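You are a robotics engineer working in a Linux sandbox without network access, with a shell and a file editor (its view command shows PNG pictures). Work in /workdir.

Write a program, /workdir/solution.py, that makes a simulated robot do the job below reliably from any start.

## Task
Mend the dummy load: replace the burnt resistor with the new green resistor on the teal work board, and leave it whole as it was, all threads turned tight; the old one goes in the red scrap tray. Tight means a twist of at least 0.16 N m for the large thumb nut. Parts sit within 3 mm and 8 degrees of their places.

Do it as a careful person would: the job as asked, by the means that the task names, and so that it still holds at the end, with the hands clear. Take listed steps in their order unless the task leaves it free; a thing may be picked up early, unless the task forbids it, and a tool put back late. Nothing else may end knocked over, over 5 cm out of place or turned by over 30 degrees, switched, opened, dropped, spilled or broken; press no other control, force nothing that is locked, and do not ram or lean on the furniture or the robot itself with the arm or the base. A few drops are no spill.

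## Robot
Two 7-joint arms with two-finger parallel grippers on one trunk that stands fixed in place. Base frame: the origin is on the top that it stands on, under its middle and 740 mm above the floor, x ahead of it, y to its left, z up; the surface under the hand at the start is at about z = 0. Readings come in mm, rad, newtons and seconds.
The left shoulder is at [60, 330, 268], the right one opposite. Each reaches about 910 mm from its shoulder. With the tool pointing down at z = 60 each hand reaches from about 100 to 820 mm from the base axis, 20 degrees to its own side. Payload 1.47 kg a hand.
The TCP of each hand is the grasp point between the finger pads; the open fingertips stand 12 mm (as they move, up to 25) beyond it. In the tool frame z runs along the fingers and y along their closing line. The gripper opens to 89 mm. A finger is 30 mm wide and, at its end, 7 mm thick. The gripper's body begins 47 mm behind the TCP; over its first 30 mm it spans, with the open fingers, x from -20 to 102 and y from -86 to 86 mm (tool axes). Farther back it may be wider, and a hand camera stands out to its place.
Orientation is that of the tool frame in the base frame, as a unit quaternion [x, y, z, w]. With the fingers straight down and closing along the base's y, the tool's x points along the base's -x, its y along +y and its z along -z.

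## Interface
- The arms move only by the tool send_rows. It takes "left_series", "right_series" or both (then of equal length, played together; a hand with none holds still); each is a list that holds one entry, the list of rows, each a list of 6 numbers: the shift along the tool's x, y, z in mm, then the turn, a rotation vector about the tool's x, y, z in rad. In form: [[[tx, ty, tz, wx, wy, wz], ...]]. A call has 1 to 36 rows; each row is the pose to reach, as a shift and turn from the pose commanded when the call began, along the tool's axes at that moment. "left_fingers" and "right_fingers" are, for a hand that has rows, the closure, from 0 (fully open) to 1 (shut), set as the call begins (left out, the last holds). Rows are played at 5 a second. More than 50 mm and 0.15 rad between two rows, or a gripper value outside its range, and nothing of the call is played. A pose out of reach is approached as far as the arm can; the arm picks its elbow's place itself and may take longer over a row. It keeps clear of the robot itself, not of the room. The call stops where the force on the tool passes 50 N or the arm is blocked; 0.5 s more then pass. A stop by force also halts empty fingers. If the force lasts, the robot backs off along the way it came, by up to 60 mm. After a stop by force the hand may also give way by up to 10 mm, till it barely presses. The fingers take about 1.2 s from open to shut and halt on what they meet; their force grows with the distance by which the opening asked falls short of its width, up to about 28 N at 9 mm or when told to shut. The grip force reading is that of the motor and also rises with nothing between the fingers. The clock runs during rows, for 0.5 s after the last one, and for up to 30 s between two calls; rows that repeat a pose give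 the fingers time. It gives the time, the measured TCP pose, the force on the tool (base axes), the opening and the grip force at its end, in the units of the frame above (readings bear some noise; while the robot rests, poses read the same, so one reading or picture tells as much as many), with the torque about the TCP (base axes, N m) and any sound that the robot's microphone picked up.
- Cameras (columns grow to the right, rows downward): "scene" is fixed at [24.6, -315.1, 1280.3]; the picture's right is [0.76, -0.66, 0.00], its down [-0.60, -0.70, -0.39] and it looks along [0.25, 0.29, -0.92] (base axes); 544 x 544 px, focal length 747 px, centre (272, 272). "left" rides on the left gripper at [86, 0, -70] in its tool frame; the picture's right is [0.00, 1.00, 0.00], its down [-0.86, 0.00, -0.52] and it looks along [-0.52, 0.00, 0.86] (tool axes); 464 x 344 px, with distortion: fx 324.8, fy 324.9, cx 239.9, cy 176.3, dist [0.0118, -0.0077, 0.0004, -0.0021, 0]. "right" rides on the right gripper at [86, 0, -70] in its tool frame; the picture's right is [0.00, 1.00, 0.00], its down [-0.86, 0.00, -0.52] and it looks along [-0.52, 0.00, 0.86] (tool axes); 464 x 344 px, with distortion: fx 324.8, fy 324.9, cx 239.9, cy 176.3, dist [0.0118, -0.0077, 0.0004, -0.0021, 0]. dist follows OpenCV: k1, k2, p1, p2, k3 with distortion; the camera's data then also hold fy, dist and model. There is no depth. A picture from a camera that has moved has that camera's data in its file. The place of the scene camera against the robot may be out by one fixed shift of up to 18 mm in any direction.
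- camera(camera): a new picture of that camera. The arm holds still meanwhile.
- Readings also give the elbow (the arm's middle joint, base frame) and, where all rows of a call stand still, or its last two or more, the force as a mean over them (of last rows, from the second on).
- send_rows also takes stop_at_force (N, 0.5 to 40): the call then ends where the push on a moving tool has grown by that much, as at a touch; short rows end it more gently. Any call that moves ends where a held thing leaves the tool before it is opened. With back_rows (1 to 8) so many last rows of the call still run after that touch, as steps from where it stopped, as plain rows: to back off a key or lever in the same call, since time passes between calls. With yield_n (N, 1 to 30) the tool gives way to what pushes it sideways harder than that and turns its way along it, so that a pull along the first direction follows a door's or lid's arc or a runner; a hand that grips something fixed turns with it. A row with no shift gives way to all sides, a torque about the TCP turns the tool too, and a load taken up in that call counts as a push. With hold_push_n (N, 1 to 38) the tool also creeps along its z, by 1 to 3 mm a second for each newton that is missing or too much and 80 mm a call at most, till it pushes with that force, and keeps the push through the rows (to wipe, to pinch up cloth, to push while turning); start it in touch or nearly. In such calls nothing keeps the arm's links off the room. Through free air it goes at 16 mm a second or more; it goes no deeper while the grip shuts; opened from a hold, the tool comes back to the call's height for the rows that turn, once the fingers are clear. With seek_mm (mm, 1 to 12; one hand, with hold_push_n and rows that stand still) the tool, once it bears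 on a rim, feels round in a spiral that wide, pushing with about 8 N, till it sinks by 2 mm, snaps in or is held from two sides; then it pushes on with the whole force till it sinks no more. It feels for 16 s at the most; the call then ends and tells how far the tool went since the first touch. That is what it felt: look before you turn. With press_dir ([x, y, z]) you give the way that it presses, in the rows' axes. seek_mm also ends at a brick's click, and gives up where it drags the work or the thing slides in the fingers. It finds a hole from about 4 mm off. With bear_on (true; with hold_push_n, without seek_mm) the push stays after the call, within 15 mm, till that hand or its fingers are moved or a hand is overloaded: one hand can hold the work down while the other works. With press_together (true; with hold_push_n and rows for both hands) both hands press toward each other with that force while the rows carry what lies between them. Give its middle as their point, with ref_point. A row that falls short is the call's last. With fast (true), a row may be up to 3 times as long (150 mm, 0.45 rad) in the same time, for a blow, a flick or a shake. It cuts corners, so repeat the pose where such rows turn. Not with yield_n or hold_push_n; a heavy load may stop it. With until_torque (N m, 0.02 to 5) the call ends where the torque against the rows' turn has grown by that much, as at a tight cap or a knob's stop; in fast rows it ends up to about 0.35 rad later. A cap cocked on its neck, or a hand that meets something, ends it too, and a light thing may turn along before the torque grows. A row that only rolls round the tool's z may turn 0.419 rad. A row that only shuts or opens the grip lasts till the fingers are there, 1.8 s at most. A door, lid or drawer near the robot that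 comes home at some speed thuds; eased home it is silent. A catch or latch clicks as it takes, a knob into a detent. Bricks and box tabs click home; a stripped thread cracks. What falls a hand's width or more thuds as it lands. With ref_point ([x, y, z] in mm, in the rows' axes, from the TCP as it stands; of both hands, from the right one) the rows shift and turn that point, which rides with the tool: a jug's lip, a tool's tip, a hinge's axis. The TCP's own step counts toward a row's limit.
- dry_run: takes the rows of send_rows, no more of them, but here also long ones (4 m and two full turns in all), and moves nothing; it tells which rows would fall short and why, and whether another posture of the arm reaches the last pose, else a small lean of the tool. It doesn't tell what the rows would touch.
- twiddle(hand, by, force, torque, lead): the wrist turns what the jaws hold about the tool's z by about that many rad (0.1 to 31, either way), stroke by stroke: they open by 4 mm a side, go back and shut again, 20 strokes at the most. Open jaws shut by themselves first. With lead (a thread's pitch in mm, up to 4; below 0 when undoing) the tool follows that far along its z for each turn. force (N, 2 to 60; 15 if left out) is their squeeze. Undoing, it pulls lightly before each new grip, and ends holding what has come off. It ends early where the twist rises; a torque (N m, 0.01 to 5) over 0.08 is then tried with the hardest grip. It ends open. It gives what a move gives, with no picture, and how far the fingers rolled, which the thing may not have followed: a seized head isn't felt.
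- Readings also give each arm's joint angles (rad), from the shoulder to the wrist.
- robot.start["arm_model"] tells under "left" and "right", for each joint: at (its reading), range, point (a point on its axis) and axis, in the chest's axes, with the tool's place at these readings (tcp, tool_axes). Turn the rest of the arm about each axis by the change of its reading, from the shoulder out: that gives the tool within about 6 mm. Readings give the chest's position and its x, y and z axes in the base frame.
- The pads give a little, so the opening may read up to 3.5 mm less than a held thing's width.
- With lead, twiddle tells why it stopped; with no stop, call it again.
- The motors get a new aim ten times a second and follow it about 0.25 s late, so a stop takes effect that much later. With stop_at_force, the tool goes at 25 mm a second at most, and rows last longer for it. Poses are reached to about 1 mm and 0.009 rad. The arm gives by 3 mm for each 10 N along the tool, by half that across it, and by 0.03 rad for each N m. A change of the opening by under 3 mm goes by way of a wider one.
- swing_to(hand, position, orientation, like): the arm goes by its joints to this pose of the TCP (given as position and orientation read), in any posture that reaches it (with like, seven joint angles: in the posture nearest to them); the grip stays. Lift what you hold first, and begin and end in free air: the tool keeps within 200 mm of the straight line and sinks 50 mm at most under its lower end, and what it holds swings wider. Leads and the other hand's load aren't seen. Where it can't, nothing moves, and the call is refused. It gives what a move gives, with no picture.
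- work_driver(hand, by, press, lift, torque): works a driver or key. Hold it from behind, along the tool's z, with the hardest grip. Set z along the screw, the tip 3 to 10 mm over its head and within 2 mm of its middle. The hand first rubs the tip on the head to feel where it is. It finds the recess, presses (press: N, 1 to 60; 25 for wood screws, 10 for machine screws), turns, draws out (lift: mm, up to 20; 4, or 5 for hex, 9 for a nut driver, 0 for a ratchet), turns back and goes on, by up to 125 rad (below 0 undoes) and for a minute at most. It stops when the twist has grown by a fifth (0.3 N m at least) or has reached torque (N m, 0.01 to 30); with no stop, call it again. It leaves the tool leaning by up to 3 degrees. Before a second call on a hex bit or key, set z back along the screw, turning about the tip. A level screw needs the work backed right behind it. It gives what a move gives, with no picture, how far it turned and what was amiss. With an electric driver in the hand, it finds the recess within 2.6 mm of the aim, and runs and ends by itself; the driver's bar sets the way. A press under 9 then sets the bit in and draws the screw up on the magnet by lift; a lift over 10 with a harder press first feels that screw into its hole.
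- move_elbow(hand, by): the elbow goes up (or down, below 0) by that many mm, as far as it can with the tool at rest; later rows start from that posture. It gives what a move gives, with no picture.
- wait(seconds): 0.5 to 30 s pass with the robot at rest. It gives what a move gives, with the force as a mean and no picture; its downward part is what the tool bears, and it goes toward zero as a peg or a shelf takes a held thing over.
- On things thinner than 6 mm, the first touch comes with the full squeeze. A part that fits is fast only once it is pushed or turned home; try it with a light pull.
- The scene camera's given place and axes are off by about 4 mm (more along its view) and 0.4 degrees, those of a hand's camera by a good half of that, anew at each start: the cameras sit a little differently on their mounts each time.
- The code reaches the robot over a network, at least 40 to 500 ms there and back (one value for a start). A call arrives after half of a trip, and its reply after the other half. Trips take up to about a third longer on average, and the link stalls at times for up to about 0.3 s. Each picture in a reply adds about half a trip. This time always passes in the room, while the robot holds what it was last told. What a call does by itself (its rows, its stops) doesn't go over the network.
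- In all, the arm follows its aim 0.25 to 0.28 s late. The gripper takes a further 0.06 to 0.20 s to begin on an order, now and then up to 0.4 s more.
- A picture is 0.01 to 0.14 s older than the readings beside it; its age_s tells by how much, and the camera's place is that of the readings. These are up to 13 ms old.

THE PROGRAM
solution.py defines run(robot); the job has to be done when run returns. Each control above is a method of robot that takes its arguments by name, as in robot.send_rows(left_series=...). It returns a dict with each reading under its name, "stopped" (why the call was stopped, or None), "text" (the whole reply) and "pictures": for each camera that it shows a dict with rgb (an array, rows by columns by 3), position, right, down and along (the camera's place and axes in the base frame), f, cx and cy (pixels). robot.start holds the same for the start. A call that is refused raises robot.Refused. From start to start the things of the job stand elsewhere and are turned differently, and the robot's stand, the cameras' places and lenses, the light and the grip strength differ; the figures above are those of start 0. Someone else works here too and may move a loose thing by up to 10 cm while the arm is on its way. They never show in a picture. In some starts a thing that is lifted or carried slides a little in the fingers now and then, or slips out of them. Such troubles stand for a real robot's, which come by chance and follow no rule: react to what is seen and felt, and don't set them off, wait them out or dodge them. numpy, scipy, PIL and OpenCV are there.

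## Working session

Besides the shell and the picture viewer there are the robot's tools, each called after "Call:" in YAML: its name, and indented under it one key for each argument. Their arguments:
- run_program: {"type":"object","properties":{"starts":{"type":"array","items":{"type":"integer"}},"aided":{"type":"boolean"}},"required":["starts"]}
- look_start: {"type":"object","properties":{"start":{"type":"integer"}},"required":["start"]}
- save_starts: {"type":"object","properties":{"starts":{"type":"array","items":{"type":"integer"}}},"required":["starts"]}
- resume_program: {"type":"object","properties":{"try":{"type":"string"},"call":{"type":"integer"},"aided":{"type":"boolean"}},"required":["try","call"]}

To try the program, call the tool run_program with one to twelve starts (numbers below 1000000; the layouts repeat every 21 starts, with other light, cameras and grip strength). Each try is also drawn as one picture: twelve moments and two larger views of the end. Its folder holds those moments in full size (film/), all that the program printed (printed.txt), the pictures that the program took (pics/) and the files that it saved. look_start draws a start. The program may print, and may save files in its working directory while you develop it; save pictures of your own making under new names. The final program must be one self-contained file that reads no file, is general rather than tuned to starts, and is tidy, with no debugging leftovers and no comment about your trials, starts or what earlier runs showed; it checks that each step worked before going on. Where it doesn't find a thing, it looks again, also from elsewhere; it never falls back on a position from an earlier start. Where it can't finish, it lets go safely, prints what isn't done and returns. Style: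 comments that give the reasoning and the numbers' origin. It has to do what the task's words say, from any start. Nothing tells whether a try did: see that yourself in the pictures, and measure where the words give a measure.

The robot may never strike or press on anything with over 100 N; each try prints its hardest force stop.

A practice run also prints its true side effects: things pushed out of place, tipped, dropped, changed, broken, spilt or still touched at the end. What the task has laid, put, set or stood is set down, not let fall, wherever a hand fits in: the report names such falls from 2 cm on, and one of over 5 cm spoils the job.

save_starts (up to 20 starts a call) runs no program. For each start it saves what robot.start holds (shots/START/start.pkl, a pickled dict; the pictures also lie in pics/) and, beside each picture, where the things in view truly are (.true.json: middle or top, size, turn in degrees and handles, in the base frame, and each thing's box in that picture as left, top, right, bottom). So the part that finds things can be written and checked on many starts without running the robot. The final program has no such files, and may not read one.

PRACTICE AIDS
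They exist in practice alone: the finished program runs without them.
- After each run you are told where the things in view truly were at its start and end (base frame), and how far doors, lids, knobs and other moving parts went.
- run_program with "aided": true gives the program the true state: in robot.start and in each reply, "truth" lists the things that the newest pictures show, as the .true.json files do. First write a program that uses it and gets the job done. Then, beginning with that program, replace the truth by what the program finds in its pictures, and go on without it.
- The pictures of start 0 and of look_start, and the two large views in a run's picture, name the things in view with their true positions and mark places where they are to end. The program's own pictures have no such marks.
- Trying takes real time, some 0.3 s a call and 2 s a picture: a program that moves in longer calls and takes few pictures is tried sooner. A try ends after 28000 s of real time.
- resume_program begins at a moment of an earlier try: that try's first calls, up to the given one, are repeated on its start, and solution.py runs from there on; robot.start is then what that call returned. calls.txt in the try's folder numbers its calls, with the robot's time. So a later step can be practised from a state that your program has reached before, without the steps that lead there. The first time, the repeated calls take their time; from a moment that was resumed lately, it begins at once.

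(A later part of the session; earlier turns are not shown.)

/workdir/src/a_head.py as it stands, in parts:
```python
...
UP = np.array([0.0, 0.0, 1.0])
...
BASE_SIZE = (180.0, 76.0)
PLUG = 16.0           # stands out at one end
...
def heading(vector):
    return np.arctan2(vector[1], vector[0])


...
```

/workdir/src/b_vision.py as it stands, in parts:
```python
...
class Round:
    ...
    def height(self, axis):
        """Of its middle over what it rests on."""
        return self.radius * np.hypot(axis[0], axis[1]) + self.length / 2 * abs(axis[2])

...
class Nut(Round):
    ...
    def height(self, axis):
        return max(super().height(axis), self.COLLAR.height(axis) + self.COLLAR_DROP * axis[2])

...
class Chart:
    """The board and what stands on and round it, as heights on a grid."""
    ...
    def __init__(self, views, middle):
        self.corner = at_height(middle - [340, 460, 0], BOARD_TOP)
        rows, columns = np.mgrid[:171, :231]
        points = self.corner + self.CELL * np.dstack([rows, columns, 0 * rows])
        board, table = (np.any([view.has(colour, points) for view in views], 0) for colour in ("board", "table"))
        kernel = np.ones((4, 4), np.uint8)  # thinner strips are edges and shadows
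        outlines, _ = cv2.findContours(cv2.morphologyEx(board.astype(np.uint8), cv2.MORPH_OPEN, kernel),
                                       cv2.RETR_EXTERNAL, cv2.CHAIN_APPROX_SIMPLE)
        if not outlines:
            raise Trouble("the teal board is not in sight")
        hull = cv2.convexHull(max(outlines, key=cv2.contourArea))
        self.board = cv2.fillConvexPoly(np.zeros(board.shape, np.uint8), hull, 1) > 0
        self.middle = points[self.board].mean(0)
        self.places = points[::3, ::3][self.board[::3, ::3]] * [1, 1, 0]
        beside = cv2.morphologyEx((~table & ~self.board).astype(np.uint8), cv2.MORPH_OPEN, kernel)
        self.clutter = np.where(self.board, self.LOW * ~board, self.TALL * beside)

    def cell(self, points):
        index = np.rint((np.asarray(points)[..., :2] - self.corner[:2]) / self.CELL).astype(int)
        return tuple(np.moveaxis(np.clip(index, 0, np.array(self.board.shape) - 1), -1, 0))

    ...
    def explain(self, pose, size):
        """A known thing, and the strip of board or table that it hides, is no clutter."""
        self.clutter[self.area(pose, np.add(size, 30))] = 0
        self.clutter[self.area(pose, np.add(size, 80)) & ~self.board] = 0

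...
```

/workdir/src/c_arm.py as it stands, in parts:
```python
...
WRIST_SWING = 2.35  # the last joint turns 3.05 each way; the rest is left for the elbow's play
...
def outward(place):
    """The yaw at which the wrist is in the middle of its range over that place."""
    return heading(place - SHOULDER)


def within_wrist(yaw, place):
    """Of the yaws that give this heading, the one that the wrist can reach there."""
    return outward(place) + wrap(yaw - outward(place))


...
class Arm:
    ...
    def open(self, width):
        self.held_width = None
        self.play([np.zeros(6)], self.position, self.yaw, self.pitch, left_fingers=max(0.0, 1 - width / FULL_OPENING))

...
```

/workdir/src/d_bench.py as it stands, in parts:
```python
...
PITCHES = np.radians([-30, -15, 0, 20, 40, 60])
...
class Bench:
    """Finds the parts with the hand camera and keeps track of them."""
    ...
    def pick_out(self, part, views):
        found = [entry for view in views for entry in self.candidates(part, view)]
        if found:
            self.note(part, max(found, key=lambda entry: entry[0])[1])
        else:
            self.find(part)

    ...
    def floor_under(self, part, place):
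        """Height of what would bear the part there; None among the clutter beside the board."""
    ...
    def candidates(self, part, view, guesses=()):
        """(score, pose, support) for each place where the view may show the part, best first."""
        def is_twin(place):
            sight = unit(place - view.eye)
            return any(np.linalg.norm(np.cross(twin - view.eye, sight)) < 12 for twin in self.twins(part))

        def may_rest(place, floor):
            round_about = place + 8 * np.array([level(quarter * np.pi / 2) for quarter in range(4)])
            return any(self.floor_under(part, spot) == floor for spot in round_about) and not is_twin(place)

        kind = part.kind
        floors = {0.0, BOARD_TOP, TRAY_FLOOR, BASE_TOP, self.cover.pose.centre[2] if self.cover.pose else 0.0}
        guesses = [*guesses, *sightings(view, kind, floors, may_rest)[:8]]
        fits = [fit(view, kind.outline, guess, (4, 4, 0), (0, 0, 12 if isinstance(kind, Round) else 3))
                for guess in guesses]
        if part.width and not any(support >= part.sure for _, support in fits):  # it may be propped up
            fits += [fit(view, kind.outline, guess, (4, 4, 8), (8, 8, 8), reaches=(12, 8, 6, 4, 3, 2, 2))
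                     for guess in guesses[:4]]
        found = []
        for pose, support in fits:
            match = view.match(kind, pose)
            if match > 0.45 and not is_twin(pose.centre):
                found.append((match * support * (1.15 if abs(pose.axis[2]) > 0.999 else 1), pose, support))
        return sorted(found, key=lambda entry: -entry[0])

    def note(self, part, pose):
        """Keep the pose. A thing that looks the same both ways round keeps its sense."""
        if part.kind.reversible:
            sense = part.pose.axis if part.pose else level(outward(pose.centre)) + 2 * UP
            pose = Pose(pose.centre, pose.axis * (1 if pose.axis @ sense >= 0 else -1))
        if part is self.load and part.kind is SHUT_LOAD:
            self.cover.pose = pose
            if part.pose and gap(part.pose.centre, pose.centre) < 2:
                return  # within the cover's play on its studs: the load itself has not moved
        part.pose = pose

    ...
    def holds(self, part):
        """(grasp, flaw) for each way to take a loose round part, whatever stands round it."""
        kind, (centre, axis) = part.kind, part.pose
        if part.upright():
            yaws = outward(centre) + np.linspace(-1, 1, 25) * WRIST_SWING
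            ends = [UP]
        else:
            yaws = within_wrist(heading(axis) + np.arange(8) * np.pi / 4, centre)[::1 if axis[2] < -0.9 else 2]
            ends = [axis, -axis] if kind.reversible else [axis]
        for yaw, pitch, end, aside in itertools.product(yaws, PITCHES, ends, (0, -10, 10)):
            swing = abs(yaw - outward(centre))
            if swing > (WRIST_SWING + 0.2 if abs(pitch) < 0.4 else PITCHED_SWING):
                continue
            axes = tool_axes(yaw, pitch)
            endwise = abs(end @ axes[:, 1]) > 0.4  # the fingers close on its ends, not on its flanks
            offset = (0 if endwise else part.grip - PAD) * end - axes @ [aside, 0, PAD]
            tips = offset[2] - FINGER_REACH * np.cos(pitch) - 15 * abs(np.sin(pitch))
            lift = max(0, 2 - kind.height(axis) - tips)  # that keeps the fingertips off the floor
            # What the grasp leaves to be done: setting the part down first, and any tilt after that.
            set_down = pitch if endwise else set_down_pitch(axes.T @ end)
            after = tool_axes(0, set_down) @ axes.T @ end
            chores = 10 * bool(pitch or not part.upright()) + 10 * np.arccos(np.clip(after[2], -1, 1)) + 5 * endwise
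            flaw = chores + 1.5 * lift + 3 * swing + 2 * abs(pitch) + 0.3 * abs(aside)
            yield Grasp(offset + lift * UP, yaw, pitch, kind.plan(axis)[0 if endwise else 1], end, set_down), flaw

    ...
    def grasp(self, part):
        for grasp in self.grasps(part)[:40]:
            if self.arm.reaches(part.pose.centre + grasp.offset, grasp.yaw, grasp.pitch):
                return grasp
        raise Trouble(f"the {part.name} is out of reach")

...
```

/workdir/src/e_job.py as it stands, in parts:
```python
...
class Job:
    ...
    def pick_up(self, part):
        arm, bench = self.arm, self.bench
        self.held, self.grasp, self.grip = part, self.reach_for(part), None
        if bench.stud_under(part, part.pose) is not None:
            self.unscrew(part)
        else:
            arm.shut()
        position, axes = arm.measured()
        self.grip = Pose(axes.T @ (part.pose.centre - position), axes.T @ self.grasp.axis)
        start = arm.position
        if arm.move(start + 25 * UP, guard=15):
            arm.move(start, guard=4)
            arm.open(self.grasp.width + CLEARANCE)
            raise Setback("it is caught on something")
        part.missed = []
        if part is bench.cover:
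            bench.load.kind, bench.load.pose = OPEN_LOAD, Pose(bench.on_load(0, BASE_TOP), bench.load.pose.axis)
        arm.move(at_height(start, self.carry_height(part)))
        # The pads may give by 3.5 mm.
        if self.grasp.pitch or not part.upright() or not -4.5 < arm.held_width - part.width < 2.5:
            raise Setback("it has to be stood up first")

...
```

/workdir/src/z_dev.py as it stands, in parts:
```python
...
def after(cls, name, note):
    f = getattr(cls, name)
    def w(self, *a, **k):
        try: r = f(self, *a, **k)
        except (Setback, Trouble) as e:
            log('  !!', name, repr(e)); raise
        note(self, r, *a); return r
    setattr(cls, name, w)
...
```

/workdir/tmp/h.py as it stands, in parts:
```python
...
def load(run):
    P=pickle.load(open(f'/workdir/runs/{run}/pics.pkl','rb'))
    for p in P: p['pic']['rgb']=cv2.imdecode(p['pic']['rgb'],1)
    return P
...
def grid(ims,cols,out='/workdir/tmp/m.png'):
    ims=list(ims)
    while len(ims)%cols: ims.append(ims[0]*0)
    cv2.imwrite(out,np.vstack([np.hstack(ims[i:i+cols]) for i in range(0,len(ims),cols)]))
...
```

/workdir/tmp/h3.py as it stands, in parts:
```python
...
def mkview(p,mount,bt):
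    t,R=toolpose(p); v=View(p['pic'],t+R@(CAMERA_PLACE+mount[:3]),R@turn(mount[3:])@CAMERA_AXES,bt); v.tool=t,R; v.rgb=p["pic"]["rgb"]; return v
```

```bash
cd /workdir; cat tmp/t25.py; cat tmp/h3.py; cat tmp/h.py; cat tmp/dump.py; cat build.sh
```

```text
from h3 import *
import os,time
class FakeArm: pass
ims=[]
for run in sorted(glob.glob('/workdir/runs/011_start*')):
    run=os.path.basename(run)
    P=load(run); mount,bt,ch=pickle.load(open(f'/workdir/runs/{run}/state.pkl','rb'))
    views=[mkview(p,mount*0,bt) for p in P[:3]]
    b=Bench(FakeArm()); mid=ch['corner']+[340,460,0]; b.chart=Chart(views,mid)
    b.pick_out(b.load,views); b.load.pose=Pose(b.load.pose.centre,b.load.pose.axis); b.cover.pose=b.load.pose
    for n,s in zip(b.nuts,STUDS): n.pose=Pose(b.on_load(s,NUT_HOME),UP)
    b.chart.explain(b.load.pose, np.add(BASE_SIZE, (2 * PLUG, 0)))
    t0=time.time()
    for part in (b.tray,b.new): b.pick_out(part,views); b.chart.explain(*part.block()[:2])
    t1=time.time()
    for part in (*b.nuts,b.cover):
        pose,yaw=b.spots(part,Pose(part.grip*UP,level(0) if part is b.cover else -UP),0.0)[0]; part.pose=pose
    t2=time.time()
    g=[b.grasps(p)[0] for p in (b.new,*b.nuts)]
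    t3=time.time()
    print(run,'%.1f %.1f %.1f'%(t1-t0,t2-t1,t3-t2),[(round(np.degrees(x.yaw)),x.pitch.round(2),x.offset.round().tolist()) for x in g])
    H=1.0*~b.chart.board*10
    for pose,size,top in b.blocks(None): H[b.chart.area(pose,size)]=top
    H=np.maximum(H,b.chart.clutter); im=cv2.applyColorMap((H*1.7).astype(np.uint8),cv2.COLORMAP_JET)[::-1,::-1]
    ims.append(cv2.resize(im,None,fx=1.8,fy=1.8,interpolation=cv2.INTER_NEAREST))
grid(ims,4)
import sys; sys.path.insert(0,'/workdir/tmp')
from h import *
exec(''.join(open('/workdir/src/'+f).read() for f in 'a_head.py b_vision.py c_arm.py d_bench.py e_job.py'.split()))
def mkview(p,mount,bt):
    t,R=toolpose(p); v=View(p['pic'],t+R@(CAMERA_PLACE+mount[:3]),R@turn(mount[3:])@CAMERA_AXES,bt); v.tool=t,R; v.rgb=p["pic"]["rgb"]; return v
import pickle,cv2,numpy as np,glob
np.set_printoptions(precision=2,suppress=True,linewidth=220)
def load(run):
    P=pickle.load(open(f'/workdir/runs/{run}/pics.pkl','rb'))
    for p in P: p['pic']['rgb']=cv2.imdecode(p['pic']['rgb'],1)
    return P
def things(p,name): return [t for t in (p['truth'] or []) if t['name']==name and 'centre' in t]
def draw(view,shapes,z=4,pad=20,box=None):
    im=cv2.resize(view.rgb[:,:,::-1],None,fx=z,fy=z,interpolation=cv2.INTER_CUBIC); U=[]
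    for P,T in shapes:
        uv=(view.project(P)+.5)*z-.5; U.append(uv)
        for u in uv: cv2.circle(im,(int(round(u[0])),int(round(u[1]))),1,(255,0,255),-1)
    if box:
        c=np.vstack(U); c=(c.min(0)+c.max(0))/2; return cv2.getRectSubPix(im,box,(float(c[0]),float(c[1])))
    return im
def grid(ims,cols,out='/workdir/tmp/m.png'):
    ims=list(ims)
    while len(ims)%cols: ims.append(ims[0]*0)
    cv2.imwrite(out,np.vstack([np.hstack(ims[i:i+cols]) for i in range(0,len(ims),cols)]))
from scipy.spatial.transform import Rotation as _R
def toolpose(p): return np.array(p['read']['left_position']),_R.from_quat(p['read']['left_orientation']).as_matrix()
import pickle,sys,cv2,numpy as np
# dump.py out cols scale  run:tag[:k] ...
out,cols,sc=sys.argv[1],int(sys.argv[2]),float(sys.argv[3]); ims=[]
for a in sys.argv[4:]:
    run,tag,*k=a.split(':'); P=pickle.load(open(f'runs/{run}/pics.pkl','rb'))
    S=[(i,p) for i,p in enumerate(P) if (p['tag']==tag if not tag.isdigit() else i==int(tag))]
    if k: S=[S[int(j)] for j in k[0].split(',') if int(j)<len(S)]
    for i,p in S:
        im=cv2.imdecode(p['pic']['rgb'],1)[:,:,::-1].copy(); im=cv2.resize(im,(int(464*sc),int(344*sc)),interpolation=cv2.INTER_CUBIC)
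        cv2.putText(im,f"{run[4:]} {i} {p['tag']}",(3,12),0,0.4,(0,255,255),1); ims.append(im)
while len(ims)%cols: ims.append(ims[0]*0)
cv2.imwrite(out,np.vstack([np.hstack(ims[i:i+cols]) for i in range(0,len(ims),cols)]))
#!/bin/bash
# build.sh [extra files in src]
cd /workdir/src; cat a_head.py b_vision.py c_arm.py d_bench.py e_job.py "$@" > ../solution.py; python3 -c "
import ast;ast.parse(open('/workdir/solution.py').read())" && wc -l ../solution.py
```

```bash
cd /workdir; python3 - <<'E'
import re
p='src/d_bench.py'; s=open(p).read()
old=s[s.index("        found = []\n        for pose, support in fits:"):s.index("    def note(self")]
new='''        found = []
        for pose, support in fits:
            match = view.match(kind, pose)
            if match > 0.45 and not is_twin(pose.centre):
                # Of poses that fit alike, the likelier is upright and rests on what is under it.
                upright = abs(pose.axis[2]) > 0.999
                borne = round(pose.centre[2] - kind.height(pose.axis)) == self.floor_under(part, pose.centre)
                found.append((match * support * (1 + 0.15 * upright + 0.15 * borne), pose, support))
        return sorted(found, key=lambda entry: -entry[0])

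'''
s=s.replace(old,new)
s=s.replace('''            yaws = outward(centre) + np.linspace(-1, 1, 25) * WRIST_SWING
            ends = [UP]
        else:
            yaws = within_wrist(heading(axis) + np.arange(8) * np.pi / 4, centre)[::1 if axis[2] < -0.9 else 2]
            ends = [axis, -axis] if kind.reversible else [axis]
        for yaw, pitch, end, aside in itertools.product(yaws, PITCHES, ends, (0, -10, 10)):''','''            yaws = outward(centre) + np.linspace(-1, 1, 25) * WRIST_SWING
            pitches, ends = [0.0], [UP]
        else:
            yaws = within_wrist(heading(axis) + np.arange(8) * np.pi / 4, centre)[::1 if axis[2] < -0.9 else 2]
            pitches, ends = PITCHES, [axis, -axis] if kind.reversible else [axis]
        for yaw, pitch, end, aside in itertools.product(yaws, pitches, ends, (0, -10, 10)):''')
s=s.replace('''            chores = 10 * bool(pitch or not part.upright()) + 10 * np.arccos(np.clip(after[2], -1, 1)) + 5 * endwise
            flaw = chores + 1.5 * lift + 3 * swing + 2 * abs(pitch) + 0.3 * abs(aside)''','''            chores = 10 * np.arccos(np.clip(after[2], -1, 1)) + 5 * endwise
            flaw = chores + 1.5 * lift + 3 * swing + 2 * abs(pitch) + 1.2 * abs(aside)''')
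s=s.replace('''            # What the grasp leaves to be done: setting the part down first, and any tilt after that.''','''            # What the grasp leaves to be done: the tilt that remains once the part is set down.''')
open(p,'w').write(s)
p='src/e_job.py'; s=open(p).read()
s=s.replace("if self.grasp.pitch or not part.upright() or not -4.5","if not part.upright() or not -4.5")
open(p,'w').write(s)
E
cd tmp; python3 t25.py
```

```text
Traceback (most recent call last):
  File "/workdir/tmp/t25.py", line 21, in <module>
    print(run,'%.1f %.1f %.1f'%(t1-t0,t2-t1,t3-t2),[(round(np.degrees(x.yaw)),x.pitch.round(2),x.offset.round().tolist()) for x in g])
                                                                              ^^^^^^^^^^^^^
AttributeError: 'float' object has no attribute 'round'
```

```bash
cd /workdir/tmp; sed -i 's/x.pitch.round(2)/round(x.pitch,2)/; s/    H=1.0/    print("   new",b.new.pose.centre,things(P[0],"green resistor") and [t["centre"] for p in P[:3] for t in things(p,"green resistor") if gap(t["centre"],b.new.pose.centre)<30][:1])\n    H=1.0/' t25.py; python3 t25.py; cd ..; ./build.sh z_dev.py
```

```text
011_start10 0.4 2.1 0.1 [(-178, 0.0, [0.0, 0.0, 35.0]), (-78, 0.0, [0.0, 0.0, 18.0]), (-175, 0.0, [0.0, 0.0, 18.0])]
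   new [225.09 100.11  41.  ] [[224.0, 97.0, 41.0]]
011_start22 0.9 2.2 0.1 [(-24, 0.0, [0.0, 0.0, 35.0]), (-166, 0.0, [0.0, 0.0, 18.0]), (-7, 0.0, [0.0, 0.0, 18.0])]
   new [218.92 -72.04  32.  ] [[223.0, -65.0, 41.0]]
011_start23 0.7 2.6 0.1 [(-174, 0.0, [0.0, 0.0, 35.0]), (-174, 0.0, [0.0, 0.0, 18.0]), (-2, 0.0, [0.0, 0.0, 18.0])]
   new [274.18 152.05  41.  ] [[271.0, 153.0, 41.0]]
011_start24 0.6 2.6 0.1 [(80, 0.0, [0.0, 0.0, 35.0]), (-163, 0.0, [0.0, 0.0, 18.0]), (0, 0.0, [0.0, 0.0, 18.0])]
   new [401.09 270.01  41.  ] [[404.0, 270.0, 41.0]]
011_start25 0.5 2.5 0.1 [(-180, 0.0, [0.0, 0.0, 35.0]), (-53, 0.0, [0.0, 0.0, 18.0]), (-169, 0.0, [0.0, 0.0, 18.0])]
   new [266.73  19.1   41.  ] [[263.0, 20.0, 41.0]]
011_start26 0.6 2.5 0.1 [(63, 0.0, [0.0, 0.0, 35.0]), (-56, 0.0, [0.0, 0.0, 18.0]), (-70, 0.0, [0.0, 0.0, 18.0])]
   new [ 237.63 -197.89   41.  ] [[236.0, -196.0, 41.0]]
011_start27 0.8 2.5 0.1 [(70, 0.0, [0.0, 0.0, 35.0]), (-184, 0.0, [0.0, 0.0, 18.0]), (-177, 0.0, [0.0, 0.0, 18.0])]
   new [ 327.75 -226.65   41.  ] [[328.0, -224.0, 41.0]]
011_start28 0.9 2.2 0.1 [(1, 0.0, [0.0, 0.0, 35.0]), (-1, 0.0, [0.0, 0.0, 18.0]), (-182, 0.0, [0.0, 0.0, 18.0])]
   new [448.12 -40.67  41.  ] [[447.0, -40.0, 41.0]]
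011_start30 0.6 2.2 0.1 [(-9, 0.0, [0.0, 0.0, 35.0]), (-44, 0.0, [0.0, 0.0, 18.0]), (5, 0.0, [0.0, 0.0, 18.0])]
   new [436.65  95.28  41.  ] [[433.0, 95.0, 41.0]]
011_start32 0.5 2.4 0.1 [(4, 0.0, [0.0, 0.0, 35.0]), (-28, 0.0, [0.0, 0.0, 18.0]), (-172, 0.0, [0.0, 0.0, 18.0])]
   new [354.03 161.93  41.  ] [[351.0, 163.0, 41.0]]
011_start33 0.8 2.1 0.1 [(-3, 0.0, [0.0, 0.0, 35.0]), (-176, 0.0, [0.0, 0.0, 18.0]), (-1, 0.0, [0.0, 0.0, 18.0])]
   new [448.35 145.24  41.  ] [[445.0, 147.0, 41.0]]
011_start37 0.6 2.7 0.1 [(72, 0.0, [3.0, 10.0, 35.0]), (-49, 0.0, [0.0, 0.0, 18.0]), (-2, 0.0, [0.0, 0.0, 18.0])]
   new [ 305.03 -138.34   41.  ] [[305.0, -136.0, 41.0]]
1556 ../solution.py
```

```bash
cd /workdir/tmp; cat > t26.py <<'E'
from h3 import *
class FakeArm: pass
run='011_start22'
P=load(run); mount,bt,ch=pickle.load(open(f'/workdir/runs/{run}/state.pkl','rb'))
views=[mkview(p,mount*0,bt) for p in P[:3]]
b=Bench(FakeArm()); mid=ch['corner']+[340,460,0]; b.chart=Chart(views,mid)
b.pick_out(b.load,views); b.cover.pose=b.load.pose
b.chart.explain(b.load.pose, np.add(BASE_SIZE, (2 * PLUG, 0)))
b.pick_out(b.tray,views)
for v in views:
    print([(round(s,2),p.centre,p.axis) for s,p,su in b.candidates(b.new,v)[:4]])
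print(b.load.pose.centre, b.chart.middle)
print([t for t in P[0]['truth'] if 'board' in t['name']])
im=(b.chart.board*120+ (b.chart.clutter>0)*100).astype(np.uint8); im=cv2.cvtColor(im,cv2.COLOR_GRAY2BGR); r,c=b.chart.cell(np.array([223,-65,0.])); im[r,c]=(0,0,255)
im=cv2.resize(im[::-1,::-1],(464,344),interpolation=cv2.INTER_NEAREST)
grid([v.rgb[:,:,::-1] for v in views]+[im],2)
E
python3 t26.py
```

```text
[(np.float64(0.87), array([218.92, -72.04,  32.  ]), array([0., 0., 1.])), (np.float64(0.82), array([221.48, -66.45,  41.  ]), array([0., 0., 1.])), (np.float64(0.3), array([224.74, -60.84,  33.05]), array([0.4 , 0.77, 0.5 ])), (np.float64(0.26), array([216.12, -80.49,   9.3 ]), array([0.53, 0.85, 0.  ]))]
[(np.float64(0.8), array([222.07, -65.6 ,  41.  ]), array([0., 0., 1.])), (np.float64(0.75), array([219.23, -68.24,  32.  ]), array([0., 0., 1.])), (np.float64(0.28), array([222.15, -57.07,  41.36]), array([0.03, 0.5 , 0.87])), (np.float64(0.26), array([219.48, -59.67,  32.36]), array([0.03, 0.5 , 0.87]))]
[(np.float64(0.85), array([222.86, -64.2 ,  41.  ]), array([0., 0., 1.])), (np.float64(0.79), array([219.95, -63.28,  32.  ]), array([0., 0., 1.])), (np.float64(0.33), array([232.6 , -73.3 ,  41.36]), array([ 0.3 , -0.4 ,  0.87])), (np.float64(0.31), array([230.04, -72.4 ,  32.36]), array([ 0.3 , -0.4 ,  0.87]))]
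[364.7   35.86 103.  ] [379.14  39.64   9.  ]
[{'name': 'teal work board', 'centre': [374.0, 36.0, 12.0], 'size': [580.0, 320.0, 23.0], 'yaw': -90.0, 'tilt': 0, 'foot_top_z': [0.0, 23.0]}]
```

View /workdir/tmp/m.png

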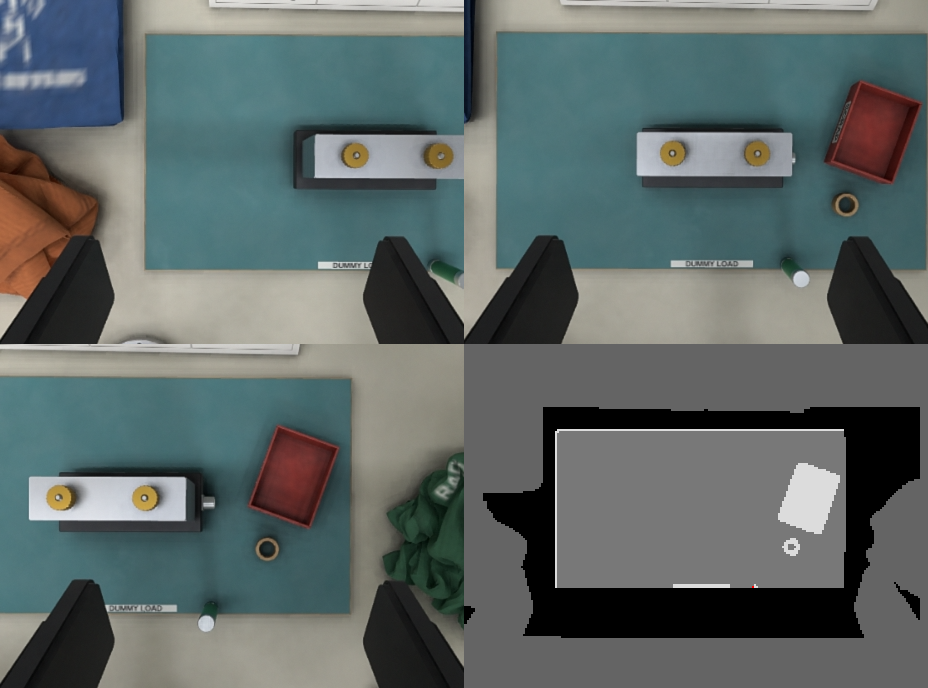

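```bash
cd /workdir; sed -i 's/kernel = np.ones((4, 4), np.uint8)/kernel = np.ones((5, 5), np.uint8)/' src/b_vision.py; cd tmp; python3 t26.py | cut -c1-200; cd ..; ./build.sh z_dev.py
```

```text
[(np.float64(0.82), array([221.48, -66.45,  41.  ]), array([0., 0., 1.])), (np.float64(0.77), array([218.92, -72.04,  32.  ]), array([0., 0., 1.])), (np.float64(0.3), array([224.74, -60.84,  33.05]), 
[(np.float64(0.8), array([222.07, -65.6 ,  41.  ]), array([0., 0., 1.])), (np.float64(0.28), array([222.15, -57.07,  41.36]), array([0.03, 0.5 , 0.87])), (np.float64(0.22), array([229.81, -72.08,  41.
[(np.float64(0.85), array([222.86, -64.2 ,  41.  ]), array([0., 0., 1.])), (np.float64(0.33), array([232.6 , -73.3 ,  41.36]), array([ 0.3 , -0.4 ,  0.87])), (np.float64(0.25), array([231.74, -59.66, 
[364.7   35.86 103.  ] [375.14  35.64   9.  ]
[{'name': 'teal work board', 'centre': [374.0, 36.0, 12.0], 'size': [580.0, 320.0, 23.0], 'yaw': -90.0, 'tilt': 0, 'foot_top_z': [0.0, 23.0]}]
1556 ../solution.py
```

Call:
run_program:
  starts: [27,32,22,37,24,10]
  aided: true

```text
start 27: the program ran to its end; ended at 930 s after 469 calls; force stops 0; side effects: none; picture: runs/013_start27/film.png
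truly, at the start (base frame, mm): green resistor middle [328.0, -224.0, 41.0], turned -135.0 degrees; vented cover middle [364.0, 36.0, 68.0], turned -90.0 degrees; large thumb nut middle [364.0, 79.0, 110.0], turned -90.0 degrees; large thumb nut middle [364.0, -7.0, 110.0], turned -90.0 degrees; red scrap tray top [439.0, -169.0, 13.0], turned 90.0 degrees; red scrap tray middle [439.0, -169.0, 22.0], turned -90.0 degrees; green t-shirt middle [329.0, -418.0, 42.0], its own corners (two of the hem, then the upper outer ends) [[293.0, -297.0, 2.0], [195.0, -451.0, 11.0], [265.0, -476.0, 11.0], [343.0, -364.0, 1.0]], the middle of its top edge [277.0, -523.0, 8.0], 12% lying open; dummy load base middle [364.0, 28.0, 64.0], turned -90.0 degrees; teal work board middle [374.0, 36.0, 12.0], turned -90.0 degrees; dummy load leaflet middle [663.0, 51.0, 133.0], turned -90.0 degrees
truly, at the end (base frame, mm): vented cover middle [365.0, 37.0, 68.0], turned -90.0 degrees; large thumb nut middle [364.0, 80.0, 110.0], turned 36.0 degrees; large thumb nut middle [364.0, -6.0, 110.0], turned 58.0 degrees; dummy load base middle [364.0, 29.0, 64.0], turned -90.0 degrees; teal work board middle [374.0, 36.0, 12.0], turned -90.0 degrees; dummy load leaflet middle [663.0, 51.0, 133.0], turned -90.0 degrees
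The new resistor: it slipped out of the fingers. Trying again.
The cover: it slipped out of the fingers. Trying again.
The cover: it slipped out of the fingers. Trying again.
The cover: it slipped out of the fingers. Trying again.
The dummy load is mended, and the burnt resistor is in the scrap tray.
wall 1359 sim 930 pics 73

start 32: the program ran to its end; ended at 391 s after 286 calls; force stops 0; side effects: none; picture: runs/013_start32/film.png
truly, at the start (base frame, mm): green resistor middle [351.0, 163.0, 41.0], turned 104.0 degrees; vented cover middle [314.0, 36.0, 68.0], turned -90.0 degrees; large thumb nut middle [314.0, 79.0, 110.0], turned -90.0 degrees; large thumb nut middle [314.0, -7.0, 110.0], turned -90.0 degrees; red scrap tray top [326.0, -180.0, 13.0], turned -157.0 degrees; red scrap tray middle [326.0, -180.0, 22.0], turned 23.0 degrees; dummy load leaflet middle [612.0, 74.0, 133.0], turned -90.0 degrees; dummy load base middle [314.0, 28.0, 64.0], turned -90.0 degrees; teal work board middle [324.0, 36.0, 12.0], turned -90.0 degrees; green t-shirt middle [279.0, -418.0, 42.0], its own corners (two of the hem, then the upper outer ends) [[243.0, -297.0, 2.0], [145.0, -451.0, 11.0], [215.0, -476.0, 11.0], [293.0, -364.0, 1.0]], the middle of its top edge [227.0, -523.0, 8.0], 12% lying open; folded blue t-shirt middle [532.0, 487.0, 29.0], turned -89.0 degrees; folded blue t-shirt middle [538.0, 494.0, 10.0], turned -91.0 degrees; orange t-shirt middle [228.0, 498.0, 51.0], its own corners (two of the hem, then the upper outer ends) [[229.0, 584.0, 1.0], [200.0, 546.0, 2.0], [137.0, 420.0, 1.0], [157.0, 564.0, 1.0]], the middle of its top edge [191.0, 444.0, 77.0], 11% lying open
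truly, at the end (base frame, mm): green resistor middle [351.0, 163.0, 41.0], turned 104.0 degrees; vented cover middle [314.0, 36.0, 68.0], turned -90.0 degrees; large thumb nut middle [381.0, 246.0, 16.0], turned -10.0 degrees; large thumb nut middle [314.0, -7.0, 116.0], turned 174.0 degrees; red scrap tray top [326.0, -180.0, 13.0], turned -157.0 degrees; dummy load base middle [314.0, 28.0, 64.0], turned -90.0 degrees; teal work board middle [324.0, 36.0, 12.0], turned -90.0 degrees; red scrap tray middle [326.0, -180.0, 22.0], turned 23.0 degrees; dummy load leaflet middle [612.0, 74.0, 133.0], turned -90.0 degrees
The first nut: it slipped out of the fingers. Trying again.
Stopped: no free spot for the second nut is in reach. Not done: take off the second nut; take off the cover; put the burnt resistor in the scrap tray; plug in the new resistor; put the cover back; screw on and tighten the first nut; screw on and tighten the second nut; check the finished work.
wall 899 sim 391 pics 20

start 22: the program ran to its end; ended at 754 s after 425 calls; force stops 0; side effects: none; picture: runs/013_start22/film.png
truly, at the start (base frame, mm): green resistor middle [223.0, -65.0, 41.0], turned -83.0 degrees; vented cover middle [364.0, 36.0, 68.0], turned -90.0 degrees; large thumb nut middle [364.0, 79.0, 110.0], turned -90.0 degrees; large thumb nut middle [364.0, -7.0, 110.0], turned -90.0 degrees; red scrap tray top [397.0, -171.0, 13.0], turned -20.0 degrees; dummy load base middle [364.0, 28.0, 64.0], turned -90.0 degrees; teal work board middle [374.0, 36.0, 12.0], turned -90.0 degrees; dummy load leaflet middle [664.0, 28.0, 133.0], turned -91.0 degrees; red scrap tray middle [397.0, -171.0, 22.0], turned 160.0 degrees; orange t-shirt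 middle [278.0, 498.0, 51.0], its own corners (two of the hem, then the upper outer ends) [[279.0, 584.0, 1.0], [250.0, 546.0, 2.0], [187.0, 420.0, 1.0], [208.0, 564.0, 1.0]], the middle of its top edge [241.0, 444.0, 77.0], 11% lying open; folded blue t-shirt middle [583.0, 487.0, 29.0], turned -89.0 degrees; green t-shirt middle [328.0, -418.0, 42.0], its own corners (two of the hem, then the upper outer ends) [[292.0, -297.0, 2.0], [195.0, -451.0, 11.0], [265.0, -476.0, 11.0], [342.0, -365.0, 1.0]], the middle of its top edge [277.0, -523.0, 8.0], 12% lying open; folded blue t-shirt middle [588.0, 493.0, 10.0], turned -91.0 degrees
truly, at the end (base frame, mm): vented cover middle [365.0, 36.0, 68.0], turned -90.0 degrees; large thumb nut middle [364.0, 79.0, 110.0], turned -46.0 degrees; large thumb nut middle [364.0, -7.0, 110.0], turned -74.0 degrees; burnt resistor middle [397.0, -171.0, 45.0], turned -20.0 degrees; red scrap tray top [397.0, -171.0, 13.0], turned -20.0 degrees; dummy load base middle [364.0, 28.0, 64.0], turned -90.0 degrees; teal work board middle [374.0, 36.0, 12.0], turned -90.0 degrees; red scrap tray middle [397.0, -171.0, 22.0], turned 160.0 degrees; dummy load leaflet middle [664.0, 28.0, 133.0], turned -91.0 degrees
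The second nut: it slipped out of the fingers. Trying again.
The dummy load is mended, and the burnt resistor is in the scrap tray.
wall 1219 sim 754 pics 62

start 37: the program ran to its end; ended at 649 s after 329 calls; force stops 0; side effects: load rod2 on the floor; picture: runs/013_start37/film.png
truly, at the start (base frame, mm): green resistor middle [305.0, -136.0, 41.0], turned -114.0 degrees; vented cover middle [364.0, 136.0, 68.0], turned -90.0 degrees; large thumb nut middle [364.0, 179.0, 110.0], turned -90.0 degrees; large thumb nut middle [364.0, 93.0, 110.0], turned -90.0 degrees; red scrap tray top [210.0, -13.0, 12.0], turned -81.0 degrees; dummy load base middle [364.0, 128.0, 64.0], turned -90.0 degrees; teal work board middle [374.0, 136.0, 12.0], turned -90.0 degrees; dummy load leaflet middle [667.0, 54.0, 133.0], turned -91.0 degrees; red scrap tray middle [209.0, -13.0, 21.0], turned 99.0 degrees; green t-shirt middle [328.0, -318.0, 42.0], its own corners (two of the hem, then the upper outer ends) [[292.0, -197.0, 2.0], [195.0, -351.0, 11.0], [265.0, -376.0, 11.0], [342.0, -265.0, 1.0]], the middle of its top edge [277.0, -423.0, 8.0], 12% lying open
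truly, at the end (base frame, mm): green resistor middle [364.0, 198.0, 65.0], turned -90.0 degrees; green resistor middle [364.0, 160.0, 65.0], turned -90.0 degrees; green resistor middle [-195.0, 233.0, -730.0], turned -81.0 degrees; green resistor middle [364.0, 74.0, 65.0], turned -90.0 degrees; vented cover middle [364.0, 327.0, 44.0], turned 0.0 degrees; large thumb nut middle [395.0, -54.0, 16.0], turned 21.0 degrees; large thumb nut middle [442.0, 149.0, 16.0], turned 66.0 degrees; burnt resistor middle [202.0, -13.0, 43.0], turned -80.0 degrees; red scrap tray top [209.0, -13.0, 12.0], turned -82.0 degrees; red scrap tray middle [208.0, -13.0, 21.0], turned 98.0 degrees; dummy load base middle [364.0, 128.0, 64.0], turned -90.0 degrees; green t-shirt middle [328.0, -318.0, 42.0], its own corners (two of the hem, then the upper outer ends) [[292.0, -197.0, 2.0], [195.0, -351.0, 11.0], [265.0, -376.0, 11.0], [342.0, -265.0, 1.0]], the middle of its top edge [277.0, -423.0, 8.0], 12% lying open; teal work board middle [374.0, 136.0, 12.0], turned -90.0 degrees
The cover: it slipped out of the fingers. Trying again.
The burnt resistor: it slipped out of the fingers. Trying again.
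The burnt resistor: stopped in row 1 (left hand): the held thing left the tool; the commanded pose is now the measured one. Trying again.
The new resistor: it slipped out of the fingers. Trying again.
The new resistor: stopped in row 1 (left hand): the held thing left the tool; the commanded pose is now the measured one. Trying again.
Stopped: the new resistor is nowhere to be seen. Not done: plug in the new resistor; put the cover back; screw on and tighten the first nut; screw on and tighten the second nut; check the finished work.
wall 1022 sim 648 pics 82

start 24: the program ran to its end; ended at 703 s after 399 calls; force stops 0; side effects: none; picture: runs/013_start24/film.png
truly, at the start (base frame, mm): green resistor middle [404.0, 270.0, 41.0], turned -74.0 degrees; vented cover middle [364.0, 136.0, 68.0], turned -90.0 degrees; large thumb nut middle [364.0, 179.0, 110.0], turned -90.0 degrees; large thumb nut middle [364.0, 93.0, 110.0], turned -90.0 degrees; red scrap tray top [401.0, -61.0, 13.0], turned -33.0 degrees; folded blue t-shirt middle [582.0, 587.0, 29.0], turned -89.0 degrees; red scrap tray middle [401.0, -61.0, 22.0], turned 147.0 degrees; orange t-shirt middle [278.0, 598.0, 51.0], its own corners (two of the hem, then the upper outer ends) [[279.0, 684.0, 1.0], [250.0, 646.0, 2.0], [187.0, 520.0, 1.0], [207.0, 664.0, 1.0]], the middle of its top edge [241.0, 544.0, 77.0], 11% lying open; folded blue t-shirt middle [588.0, 594.0, 10.0], turned -91.0 degrees; dummy load base middle [364.0, 128.0, 64.0], turned -90.0 degrees; teal work board middle [374.0, 136.0, 12.0], turned -90.0 degrees; dummy load leaflet middle [654.0, 119.0, 133.0], turned -92.0 degrees; green t-shirt middle [329.0, -318.0, 42.0], its own corners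 (two of the hem, then the upper outer ends) [[293.0, -197.0, 2.0], [195.0, -351.0, 11.0], [265.0, -376.0, 11.0], [343.0, -264.0, 1.0]], the middle of its top edge [277.0, -423.0, 8.0], 12% lying open
truly, at the end (base frame, mm): vented cover middle [364.0, 136.0, 68.0], turned -89.0 degrees; large thumb nut middle [363.0, 180.0, 110.0], turned 85.0 degrees; large thumb nut middle [364.0, 94.0, 110.0], turned 45.0 degrees; burnt resistor middle [400.0, -61.0, 45.0], turned -33.0 degrees; red scrap tray top [401.0, -61.0, 13.0], turned -33.0 degrees; dummy load base middle [364.0, 129.0, 64.0], turned -90.0 degrees; teal work board middle [374.0, 136.0, 12.0], turned -90.0 degrees; red scrap tray middle [401.0, -61.0, 22.0], turned 147.0 degrees; dummy load leaflet middle [654.0, 119.0, 133.0], turned -92.0 degrees
The dummy load is mended, and the burnt resistor is in the scrap tray.
wall 1199 sim 703 pics 57

start 10: the program ran to its end; ended at 749 s after 408 calls; force stops 0; side effects: none; picture: runs/013_start10/film.png
truly, at the start (base frame, mm): green resistor middle [224.0, 97.0, 41.0], turned 153.0 degrees; vented cover middle [314.0, 36.0, 68.0], turned -90.0 degrees; large thumb nut middle [314.0, 79.0, 110.0], turned -90.0 degrees; large thumb nut middle [314.0, -7.0, 110.0], turned -90.0 degrees; red scrap tray top [223.0, -205.0, 13.0], turned 166.0 degrees; red scrap tray middle [223.0, -205.0, 22.0], turned -14.0 degrees; dummy load base middle [314.0, 28.0, 64.0], turned -90.0 degrees; dummy load leaflet middle [608.0, 31.0, 133.0], turned -92.0 degrees; teal work board middle [324.0, 36.0, 12.0], turned -90.0 degrees; green t-shirt middle [279.0, -418.0, 42.0], its own corners (two of the hem, then the upper outer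 ends) [[243.0, -297.0, 2.0], [145.0, -451.0, 11.0], [215.0, -476.0, 11.0], [293.0, -364.0, 1.0]], the middle of its top edge [227.0, -523.0, 8.0], 12% lying open; folded blue t-shirt middle [532.0, 487.0, 29.0], turned -89.0 degrees; orange t-shirt middle [228.0, 498.0, 51.0], its own corners (two of the hem, then the upper outer ends) [[229.0, 584.0, 1.0], [200.0, 546.0, 2.0], [137.0, 420.0, 1.0], [157.0, 564.0, 1.0]], the middle of its top edge [191.0, 444.0, 77.0], 11% lying open; folded blue t-shirt middle [538.0, 494.0, 10.0], turned -91.0 degrees
truly, at the end (base frame, mm): vented cover middle [314.0, 35.0, 68.0], turned -90.0 degrees; large thumb nut middle [314.0, 79.0, 110.0], turned 58.0 degrees; large thumb nut middle [313.0, -7.0, 110.0], turned -25.0 degrees; burnt resistor middle [223.0, -206.0, 45.0], turned -14.0 degrees; red scrap tray top [223.0, -205.0, 13.0], turned 166.0 degrees; dummy load base middle [314.0, 28.0, 64.0], turned -90.0 degrees; teal work board middle [324.0, 36.0, 12.0], turned -90.0 degrees; red scrap tray middle [223.0, -205.0, 22.0], turned -14.0 degrees; dummy load leaflet middle [608.0, 31.0, 133.0], turned -92.0 degrees
The dummy load is mended, and the burnt resistor is in the scrap tray.
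wall 1178 sim 749 pics 63
```

```bash
cd /workdir; ls runs/013_start32; grep -v '^PIC' runs/013_start32/log.txt | cut -c1-260 | grep -v "send_rows {'left_fingers\|send_rows {} p \[31" | tail -60
```

```text
calls.txt
film
film.png
log.txt
pics
pics.pkl
printed.txt
solution.py
state.pkl
== t54 reach_for first nut
#56 t122.3 send_rows {'stop_at_force': 3} p [314.2  79.2 135.7] yaw 90 q7 1.9 F [1.2 0.1 0.1] Tz 0.03 w 25.7 ["stopped in row 3 (left hand): the force on the tool changed by as much as was asked; the commanded pose now lies on the row's line, as far along as t
#62 t135.1 send_rows {'stop_at_force': 3} p [313.9  79.4 136.9] yaw 90 q7 1.9 F [-1.1  0.5  0.6] Tz -0.02 w 25.4 ["stopped in row 4 (left hand): the force on the tool changed by as much as was asked; the commanded pose now lies on the row's line, as far along 
#68 t148.5 send_rows {'stop_at_force': 3} p [314.2  79.3 140.8] yaw 90 q7 1.9 F [-0.1  0.  -1.2] Tz -0.01 w 25.3 
#69 t150.6 send_rows {'stop_at_force': 15} p [314.1  78.1 166.1] yaw 90 q7 1.9 F [ 0.3 -0.6  0.1] Tz 0.03 w 25.3 
== t152 pick_up first nut
  spot cover [417.6  30.3  79. ] yaw -90 pitch 0
  spot first nut [333.6 246.3  18.4] yaw -90 pitch 0
#85 t161.2 send_rows {} p [394.2 245.8 175.5] yaw 90 q7 1.5 F [-0.2 -0.8  0.2] Tz 0.0 w 25.3 
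#86 t165.0 send_rows {} p [393.8 245.6 176.6] yaw 0 q7 0.1 F [-0.3  0.3 -0.7] Tz 0.0 w 0.0 ['heard: thud', 'stopped in row 13 (left hand): the held thing left the tool; the commanded pose is now the measured one']
#87 t166.9 wait {'seconds': 1.0} p [393.7 245.7 176.6] yaw 0 q7 0.1 F [-0.3 -0.7  0.2] Tz -0.01 w 0.0 
  !! lay_down Setback('it slipped out of the fingers')
#88 t168.3 send_rows {} p [394.1 245.4 214.2] yaw 0 q7 0.1 F [ 0.4  0.4 -0.3] Tz 0.0 w 0.0 
#89 t169.4 swing_to {'hand': 'left'} p [394.  245.4 215.2] yaw 0 q7 0.1 F [-0.7 -0.4  0.2] Tz 0.02 w 0.0 
  cand first nut [('1.15/0.93', [395.0, 242.9, 18.4], [0.0, 0.0, 1.0]), ('1.01/0.71', [394.8, 241.1, 21.3], [-0.09, -0.73, 0.68]), ('1.18/0.52', [395.4, 247.2, 13.6], [0.0, -0.0, -1.0])] err [ 1.  -1.1 -0. ] tilt 0
#92 t175.2 send_rows {} p [395.5 242.3 214.1] yaw -3 q7 0.0 F [-0.1 -0.6 -0.4] Tz 0.02 w 0.0 
  cand first nut [] 
#94 t180.0 send_rows {} p [394.8 242.9 214.8] yaw -118 q7 -1.8 F [ 0.8 -0.4  0. ] Tz 0.05 w 0.0 
  cand first nut [('1.24/0.86', [393.7, 243.7, 18.4], [0.0, 0.0, 1.0]), ('1.23/0.84', [393.6, 243.7, 18.4], [0.0, 0.0, 1.0]), ('0.87/0.69', [395.0, 246.1, 21.3], [-0.35, -0.64, 0.68])] err [-0.3 -0.3 -0. ] tilt 0
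  grasp first nut [393.7 243.7  18.4] [0.0, 0.0, 1.0] off [ 0.  0. 18.] yaw -3 pitch 0 down 0 w 25 err [-0.3 -0.3 -0. ] tilt 0
#98 t187.5 send_rows {} p [394.1 243.9 214.9] yaw -3 q7 0.0 F [-0.1  0.4 -0.4] Tz -0.01 w 46.5 
#99 t194.8 send_rows {'stop_at_force': 6} p [392.8 243.   60.1] yaw -3 q7 0.1 F [0.5 0.1 0.1] Tz -0.01 w 46.5 
  cand first nut [('1.25/0.90', [393.9, 244.0, 18.4], [0.0, 0.0, 1.0]), ('1.25/0.89', [393.9, 244.0, 18.4], [0.0, 0.0, 1.0]), ('1.07/0.56', [395.7, 243.7, 21.3], [0.73, 0.0, 0.68])] err [-0.1  0.   0. ] tilt 0
#101 t197.9 send_rows {'stop_at_force': 6} p [393.3 244.2  36. ] yaw -3 q7 0.2 F [-0.3  0.2 -0.4] Tz 0.01 w 46.5 
  cand first nut [('1.27/0.89', [393.7, 244.3, 18.4], [0.0, 0.0, 1.0]), ('1.27/0.89', [393.7, 244.3, 18.4], [0.0, 0.0, 1.0]), ('1.05/0.43', [397.3, 243.8, 21.3], [0.73, 0.01, 0.68])] err [-0.3  0.3  0. ] tilt 0
== t198 reach_for first nut
#104 t202.7 send_rows {'stop_at_force': 15} p [393.2 243.6  61.3] yaw -3 q7 0.1 F [-0.6  0.5  0.3] Tz -0.02 w 25.4 
#105 t204.8 send_rows {} p [394.1 244.6 177.7] yaw -3 q7 0.0 F [-0.1  0.3 -1.2] Tz 0.03 w 25.4 
== t205 pick_up first nut
  spot cover [417.6  30.3  79. ] yaw -90 pitch 0
  spot first nut [381.6 246.3  18.4] yaw -90 pitch 0
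#107 t209.6 send_rows {} p [393.8 244.1 177.1] yaw -90 q7 -1.4 F [0.1 0.6 0.8] Tz -0.04 w 25.4 
#108 t210.9 send_rows {} p [382.1 247.  176.9] yaw -90 q7 -1.4 F [-0.3  0.2 -0.3] Tz -0.02 w 25.4 
#109 t217.3 send_rows {'stop_at_force': 4} p [381.2 246.8  46.1] yaw -90 q7 -1.3 F [-0.6 -0.8  0.5] Tz 0.03 w 25.4 
#110 t219.3 send_rows {'stop_at_force': 3} p [381.3 246.6  36.2] yaw -90 q7 -1.3 F [-0.1  0.3  0.6] Tz -0.01 w 25.4 ["stopped in row 6 (left hand): the force on the tool changed by as much as was asked; the commanded pose now lies on the row's line, as far alo
#112 t223.0 send_rows {} p [380.8 246.  214.3] yaw -90 q7 -1.4 F [-0.6 -0.5 -0.2] Tz -0.01 w 46.2 
#113 t224.2 send_rows {} p [381.9 246.5 214.2] yaw -93 q7 -1.4 F [ 0.6  0.4 -0.2] Tz 0.04 w 46.2 
  cand first nut [('1.22/0.83', [381.3, 246.1, 18.4], [-0.0, 0.0, 1.0]), ('1.22/0.83', [381.3, 246.1, 18.4], [0.0, 0.0, 1.0]), ('0.86/0.67', [381.4, 249.0, 21.3], [-0.03, -0.73, 0.68])] err [0.3 0.1 0. ] tilt 0
== t224 lay_down first nut
  cand second nut [('1.10/1.00', [313.9, -7.1, 112.4], [0.0, 0.0, 1.0]), ('1.10/1.00', [313.9, -7.1, 112.4], [0.0, 0.0, 1.0]), ('0.91/0.77', [315.5, -9.2, 118.4], [0.0, 0.0, 1.0])] err [-0.1 -0.1  0. ] tilt 0
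  grasp second nut [313.9  -6.8 112.4] [0.0, 0.0, 1.0] off [ 0.  0. 18.] yaw -53 pitch 0 down 0 w 25 err [-0.1  0.2  0. ] tilt 0
#120 t234.9 send_rows {'stop_at_force': 6} p [313.6  -6.9 153.3] yaw -53 q7 -0.1 F [ 0.2 -0.2  0.1] Tz 0.03 w 46.2 
  cand second nut [('1.16/0.94', [314.0, -6.8, 112.4], [0.0, 0.0, 1.0]), ('1.16/0.93', [314.0, -6.8, 112.4], [0.0, 0.0, 1.0]), ('0.99/0.71', [315.4, -8.3, 115.3], [0.4, -0.61, 0.68])] err [-0.   0.2  0. ] tilt 0
#122 t238.0 send_rows {'stop_at_force': 6} p [313.2  -6.8 129.7] yaw -53 q7 -0.0 F [0.1 0.6 0.6] Tz 0.01 w 46.2 
  cand second nut [('1.15/0.86', [313.8, -6.7, 112.4], [0.0, 0.0, 1.0]), ('1.15/0.86', [313.8, -6.7, 112.4], [0.0, 0.0, 1.0]), ('0.98/0.39', [315.8, -9.2, 115.3], [0.47, -0.56, 0.68])] err [-0.2  0.3  0. ] tilt 0
== t238 reach_for second nut
#155 t315.4 send_rows {'stop_at_force': 3} p [314.   -6.5 135.4] yaw 81 q7 2.3 F [-0.4  0.7  0.7] Tz -0.03 w 26.0 ["stopped in row 3 (left hand): the force on the tool changed by as much as was asked; the commanded pose now lies on the row's line, as far along
#161 t330.0 send_rows {'stop_at_force': 3} p [313.9  -6.6 139.1] yaw 82 q7 2.3 F [-0.6 -0.4 -1. ] Tz 0.0 w 25.8 
#162 t332.1 send_rows {'stop_at_force': 15} p [313.9  -6.3 165.1] yaw 82 q7 2.3 F [ 0.6 -0.3  0.4] Tz 0.01 w 25.8 
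== t333 pick_up second nut
  spot cover [417.6  42.3  79. ] yaw 90 pitch 0
  spot second nut [225.6 -41.7  18.4] yaw -180 pitch 0
  !! lay_down Trouble('no free spot for the second nut is in reach')
  spot cover [417.6  42.3  79. ] yaw 90 pitch 0
  spot second nut [225.6 -41.7  18.4] yaw -180 pitch 0
  !! lay_down Trouble('no free spot for the second nut is in reach')
  spot cover [417.6  42.3  79. ] yaw 90 pitch 0
  spot second nut [225.6 -41.7  18.4] yaw -180 pitch 0
  !! lay_down Trouble('no free spot for the second nut is in reach')
#284 t387.2 send_rows {'stop_at_force': 3} p [313.8  -6.9 134.7] yaw 82 q7 2.3 F [ 0.5 -0.1 -0.4] Tz 0.03 w 25.8 ["stopped in row 2 (left hand): the force on the tool changed by as much as was asked; the commanded pose now lies on the row's line, as far along 
```

```bash
cd /workdir; grep -n "==\|!!\|grasp\|spot" runs/013_start37/log.txt | cut -c1-220
```

```text
33:  grasp first nut [363.9 179.  112.5] [0.0, 0.0, 1.0] off [ 0.  0. 18.] yaw -26 pitch 0 down 0 w 25 err [-0.1 -0.   0.1] tilt 0
42:== t52 reach_for first nut
83:== t143 pick_up first nut
84:  spot cover [358.5 329.9  79. ] yaw -0 pitch 0
85:  spot first nut [394.5 -54.1  18.4] yaw -45 pitch 0
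98:== t169 lay_down first nut
105:  grasp second nut [363.9  93.  112.4] [0.0, 0.0, 1.0] off [ 0.  0. 18.] yaw -38 pitch 0 down 0 w 25 err [-0.1 -0.   0. ] tilt 0
114:== t191 reach_for second nut
157:== t287 pick_up second nut
158:  spot cover [358.5 329.9  79. ] yaw -0 pitch 0
159:  spot second nut [466.5  -6.1  18.4] yaw -90 pitch 0
172:== t312 lay_down second nut
179:  grasp cover [364.  135.6 103. ] [0.0, -1.0, 0.0] off [0. 0. 1.] yaw -90 pitch 0 down 0 w 46 err [-0.  -0.4  0. ] tilt 0
188:== t331 reach_for cover
193:  !! pick_up Setback('it slipped out of the fingers')
279:  grasp cover [381.  136.1 109.5] [0.0, -1.0, -0.01] off [0. 0. 1.] yaw -90 pitch 0 down 0 w 46 err [ 11.    6.1 -10.5] tilt 20
288:== t456 reach_for cover
292:== t462 pick_up cover
293:  spot cover [358.5 329.9  79. ] yaw -0 pitch 0
303:== t482 lay_down cover
316:  grasp burnt resistor [364.1 111.8  65. ] [0.0, 0.0, 1.0] off [ 0.  0. 35.] yaw -90 pitch 0 down 0 w 19 err [ 0.1 -0.2  0. ] tilt 0
321:== t502 reach_for burnt resistor
324:  !! pick_up Setback('it slipped out of the fingers')
332:  grasp burnt resistor [363.8 111.8  65. ] [0.0, 0.0, 1.0] off [ 0.  0. 35.] yaw -90 pitch 0 down 0 w 19 err [-0.2 -0.2  0. ] tilt 0
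337:== t527 reach_for burnt resistor
341:== t533 pick_up burnt resistor
370:== t571 put_in_tray burnt resistor
377:  grasp new resistor [ 305.8 -135.9   41. ] [0.0, 0.0, 1.0] off [ 0.  0. 35.] yaw 72 pitch 0 down 0 w 19 err [0.8 0.1 0. ] tilt 0
386:== t590 reach_for new resistor
390:== t597 pick_up new resistor
393:  !! insert Setback('it slipped out of the fingers')
```

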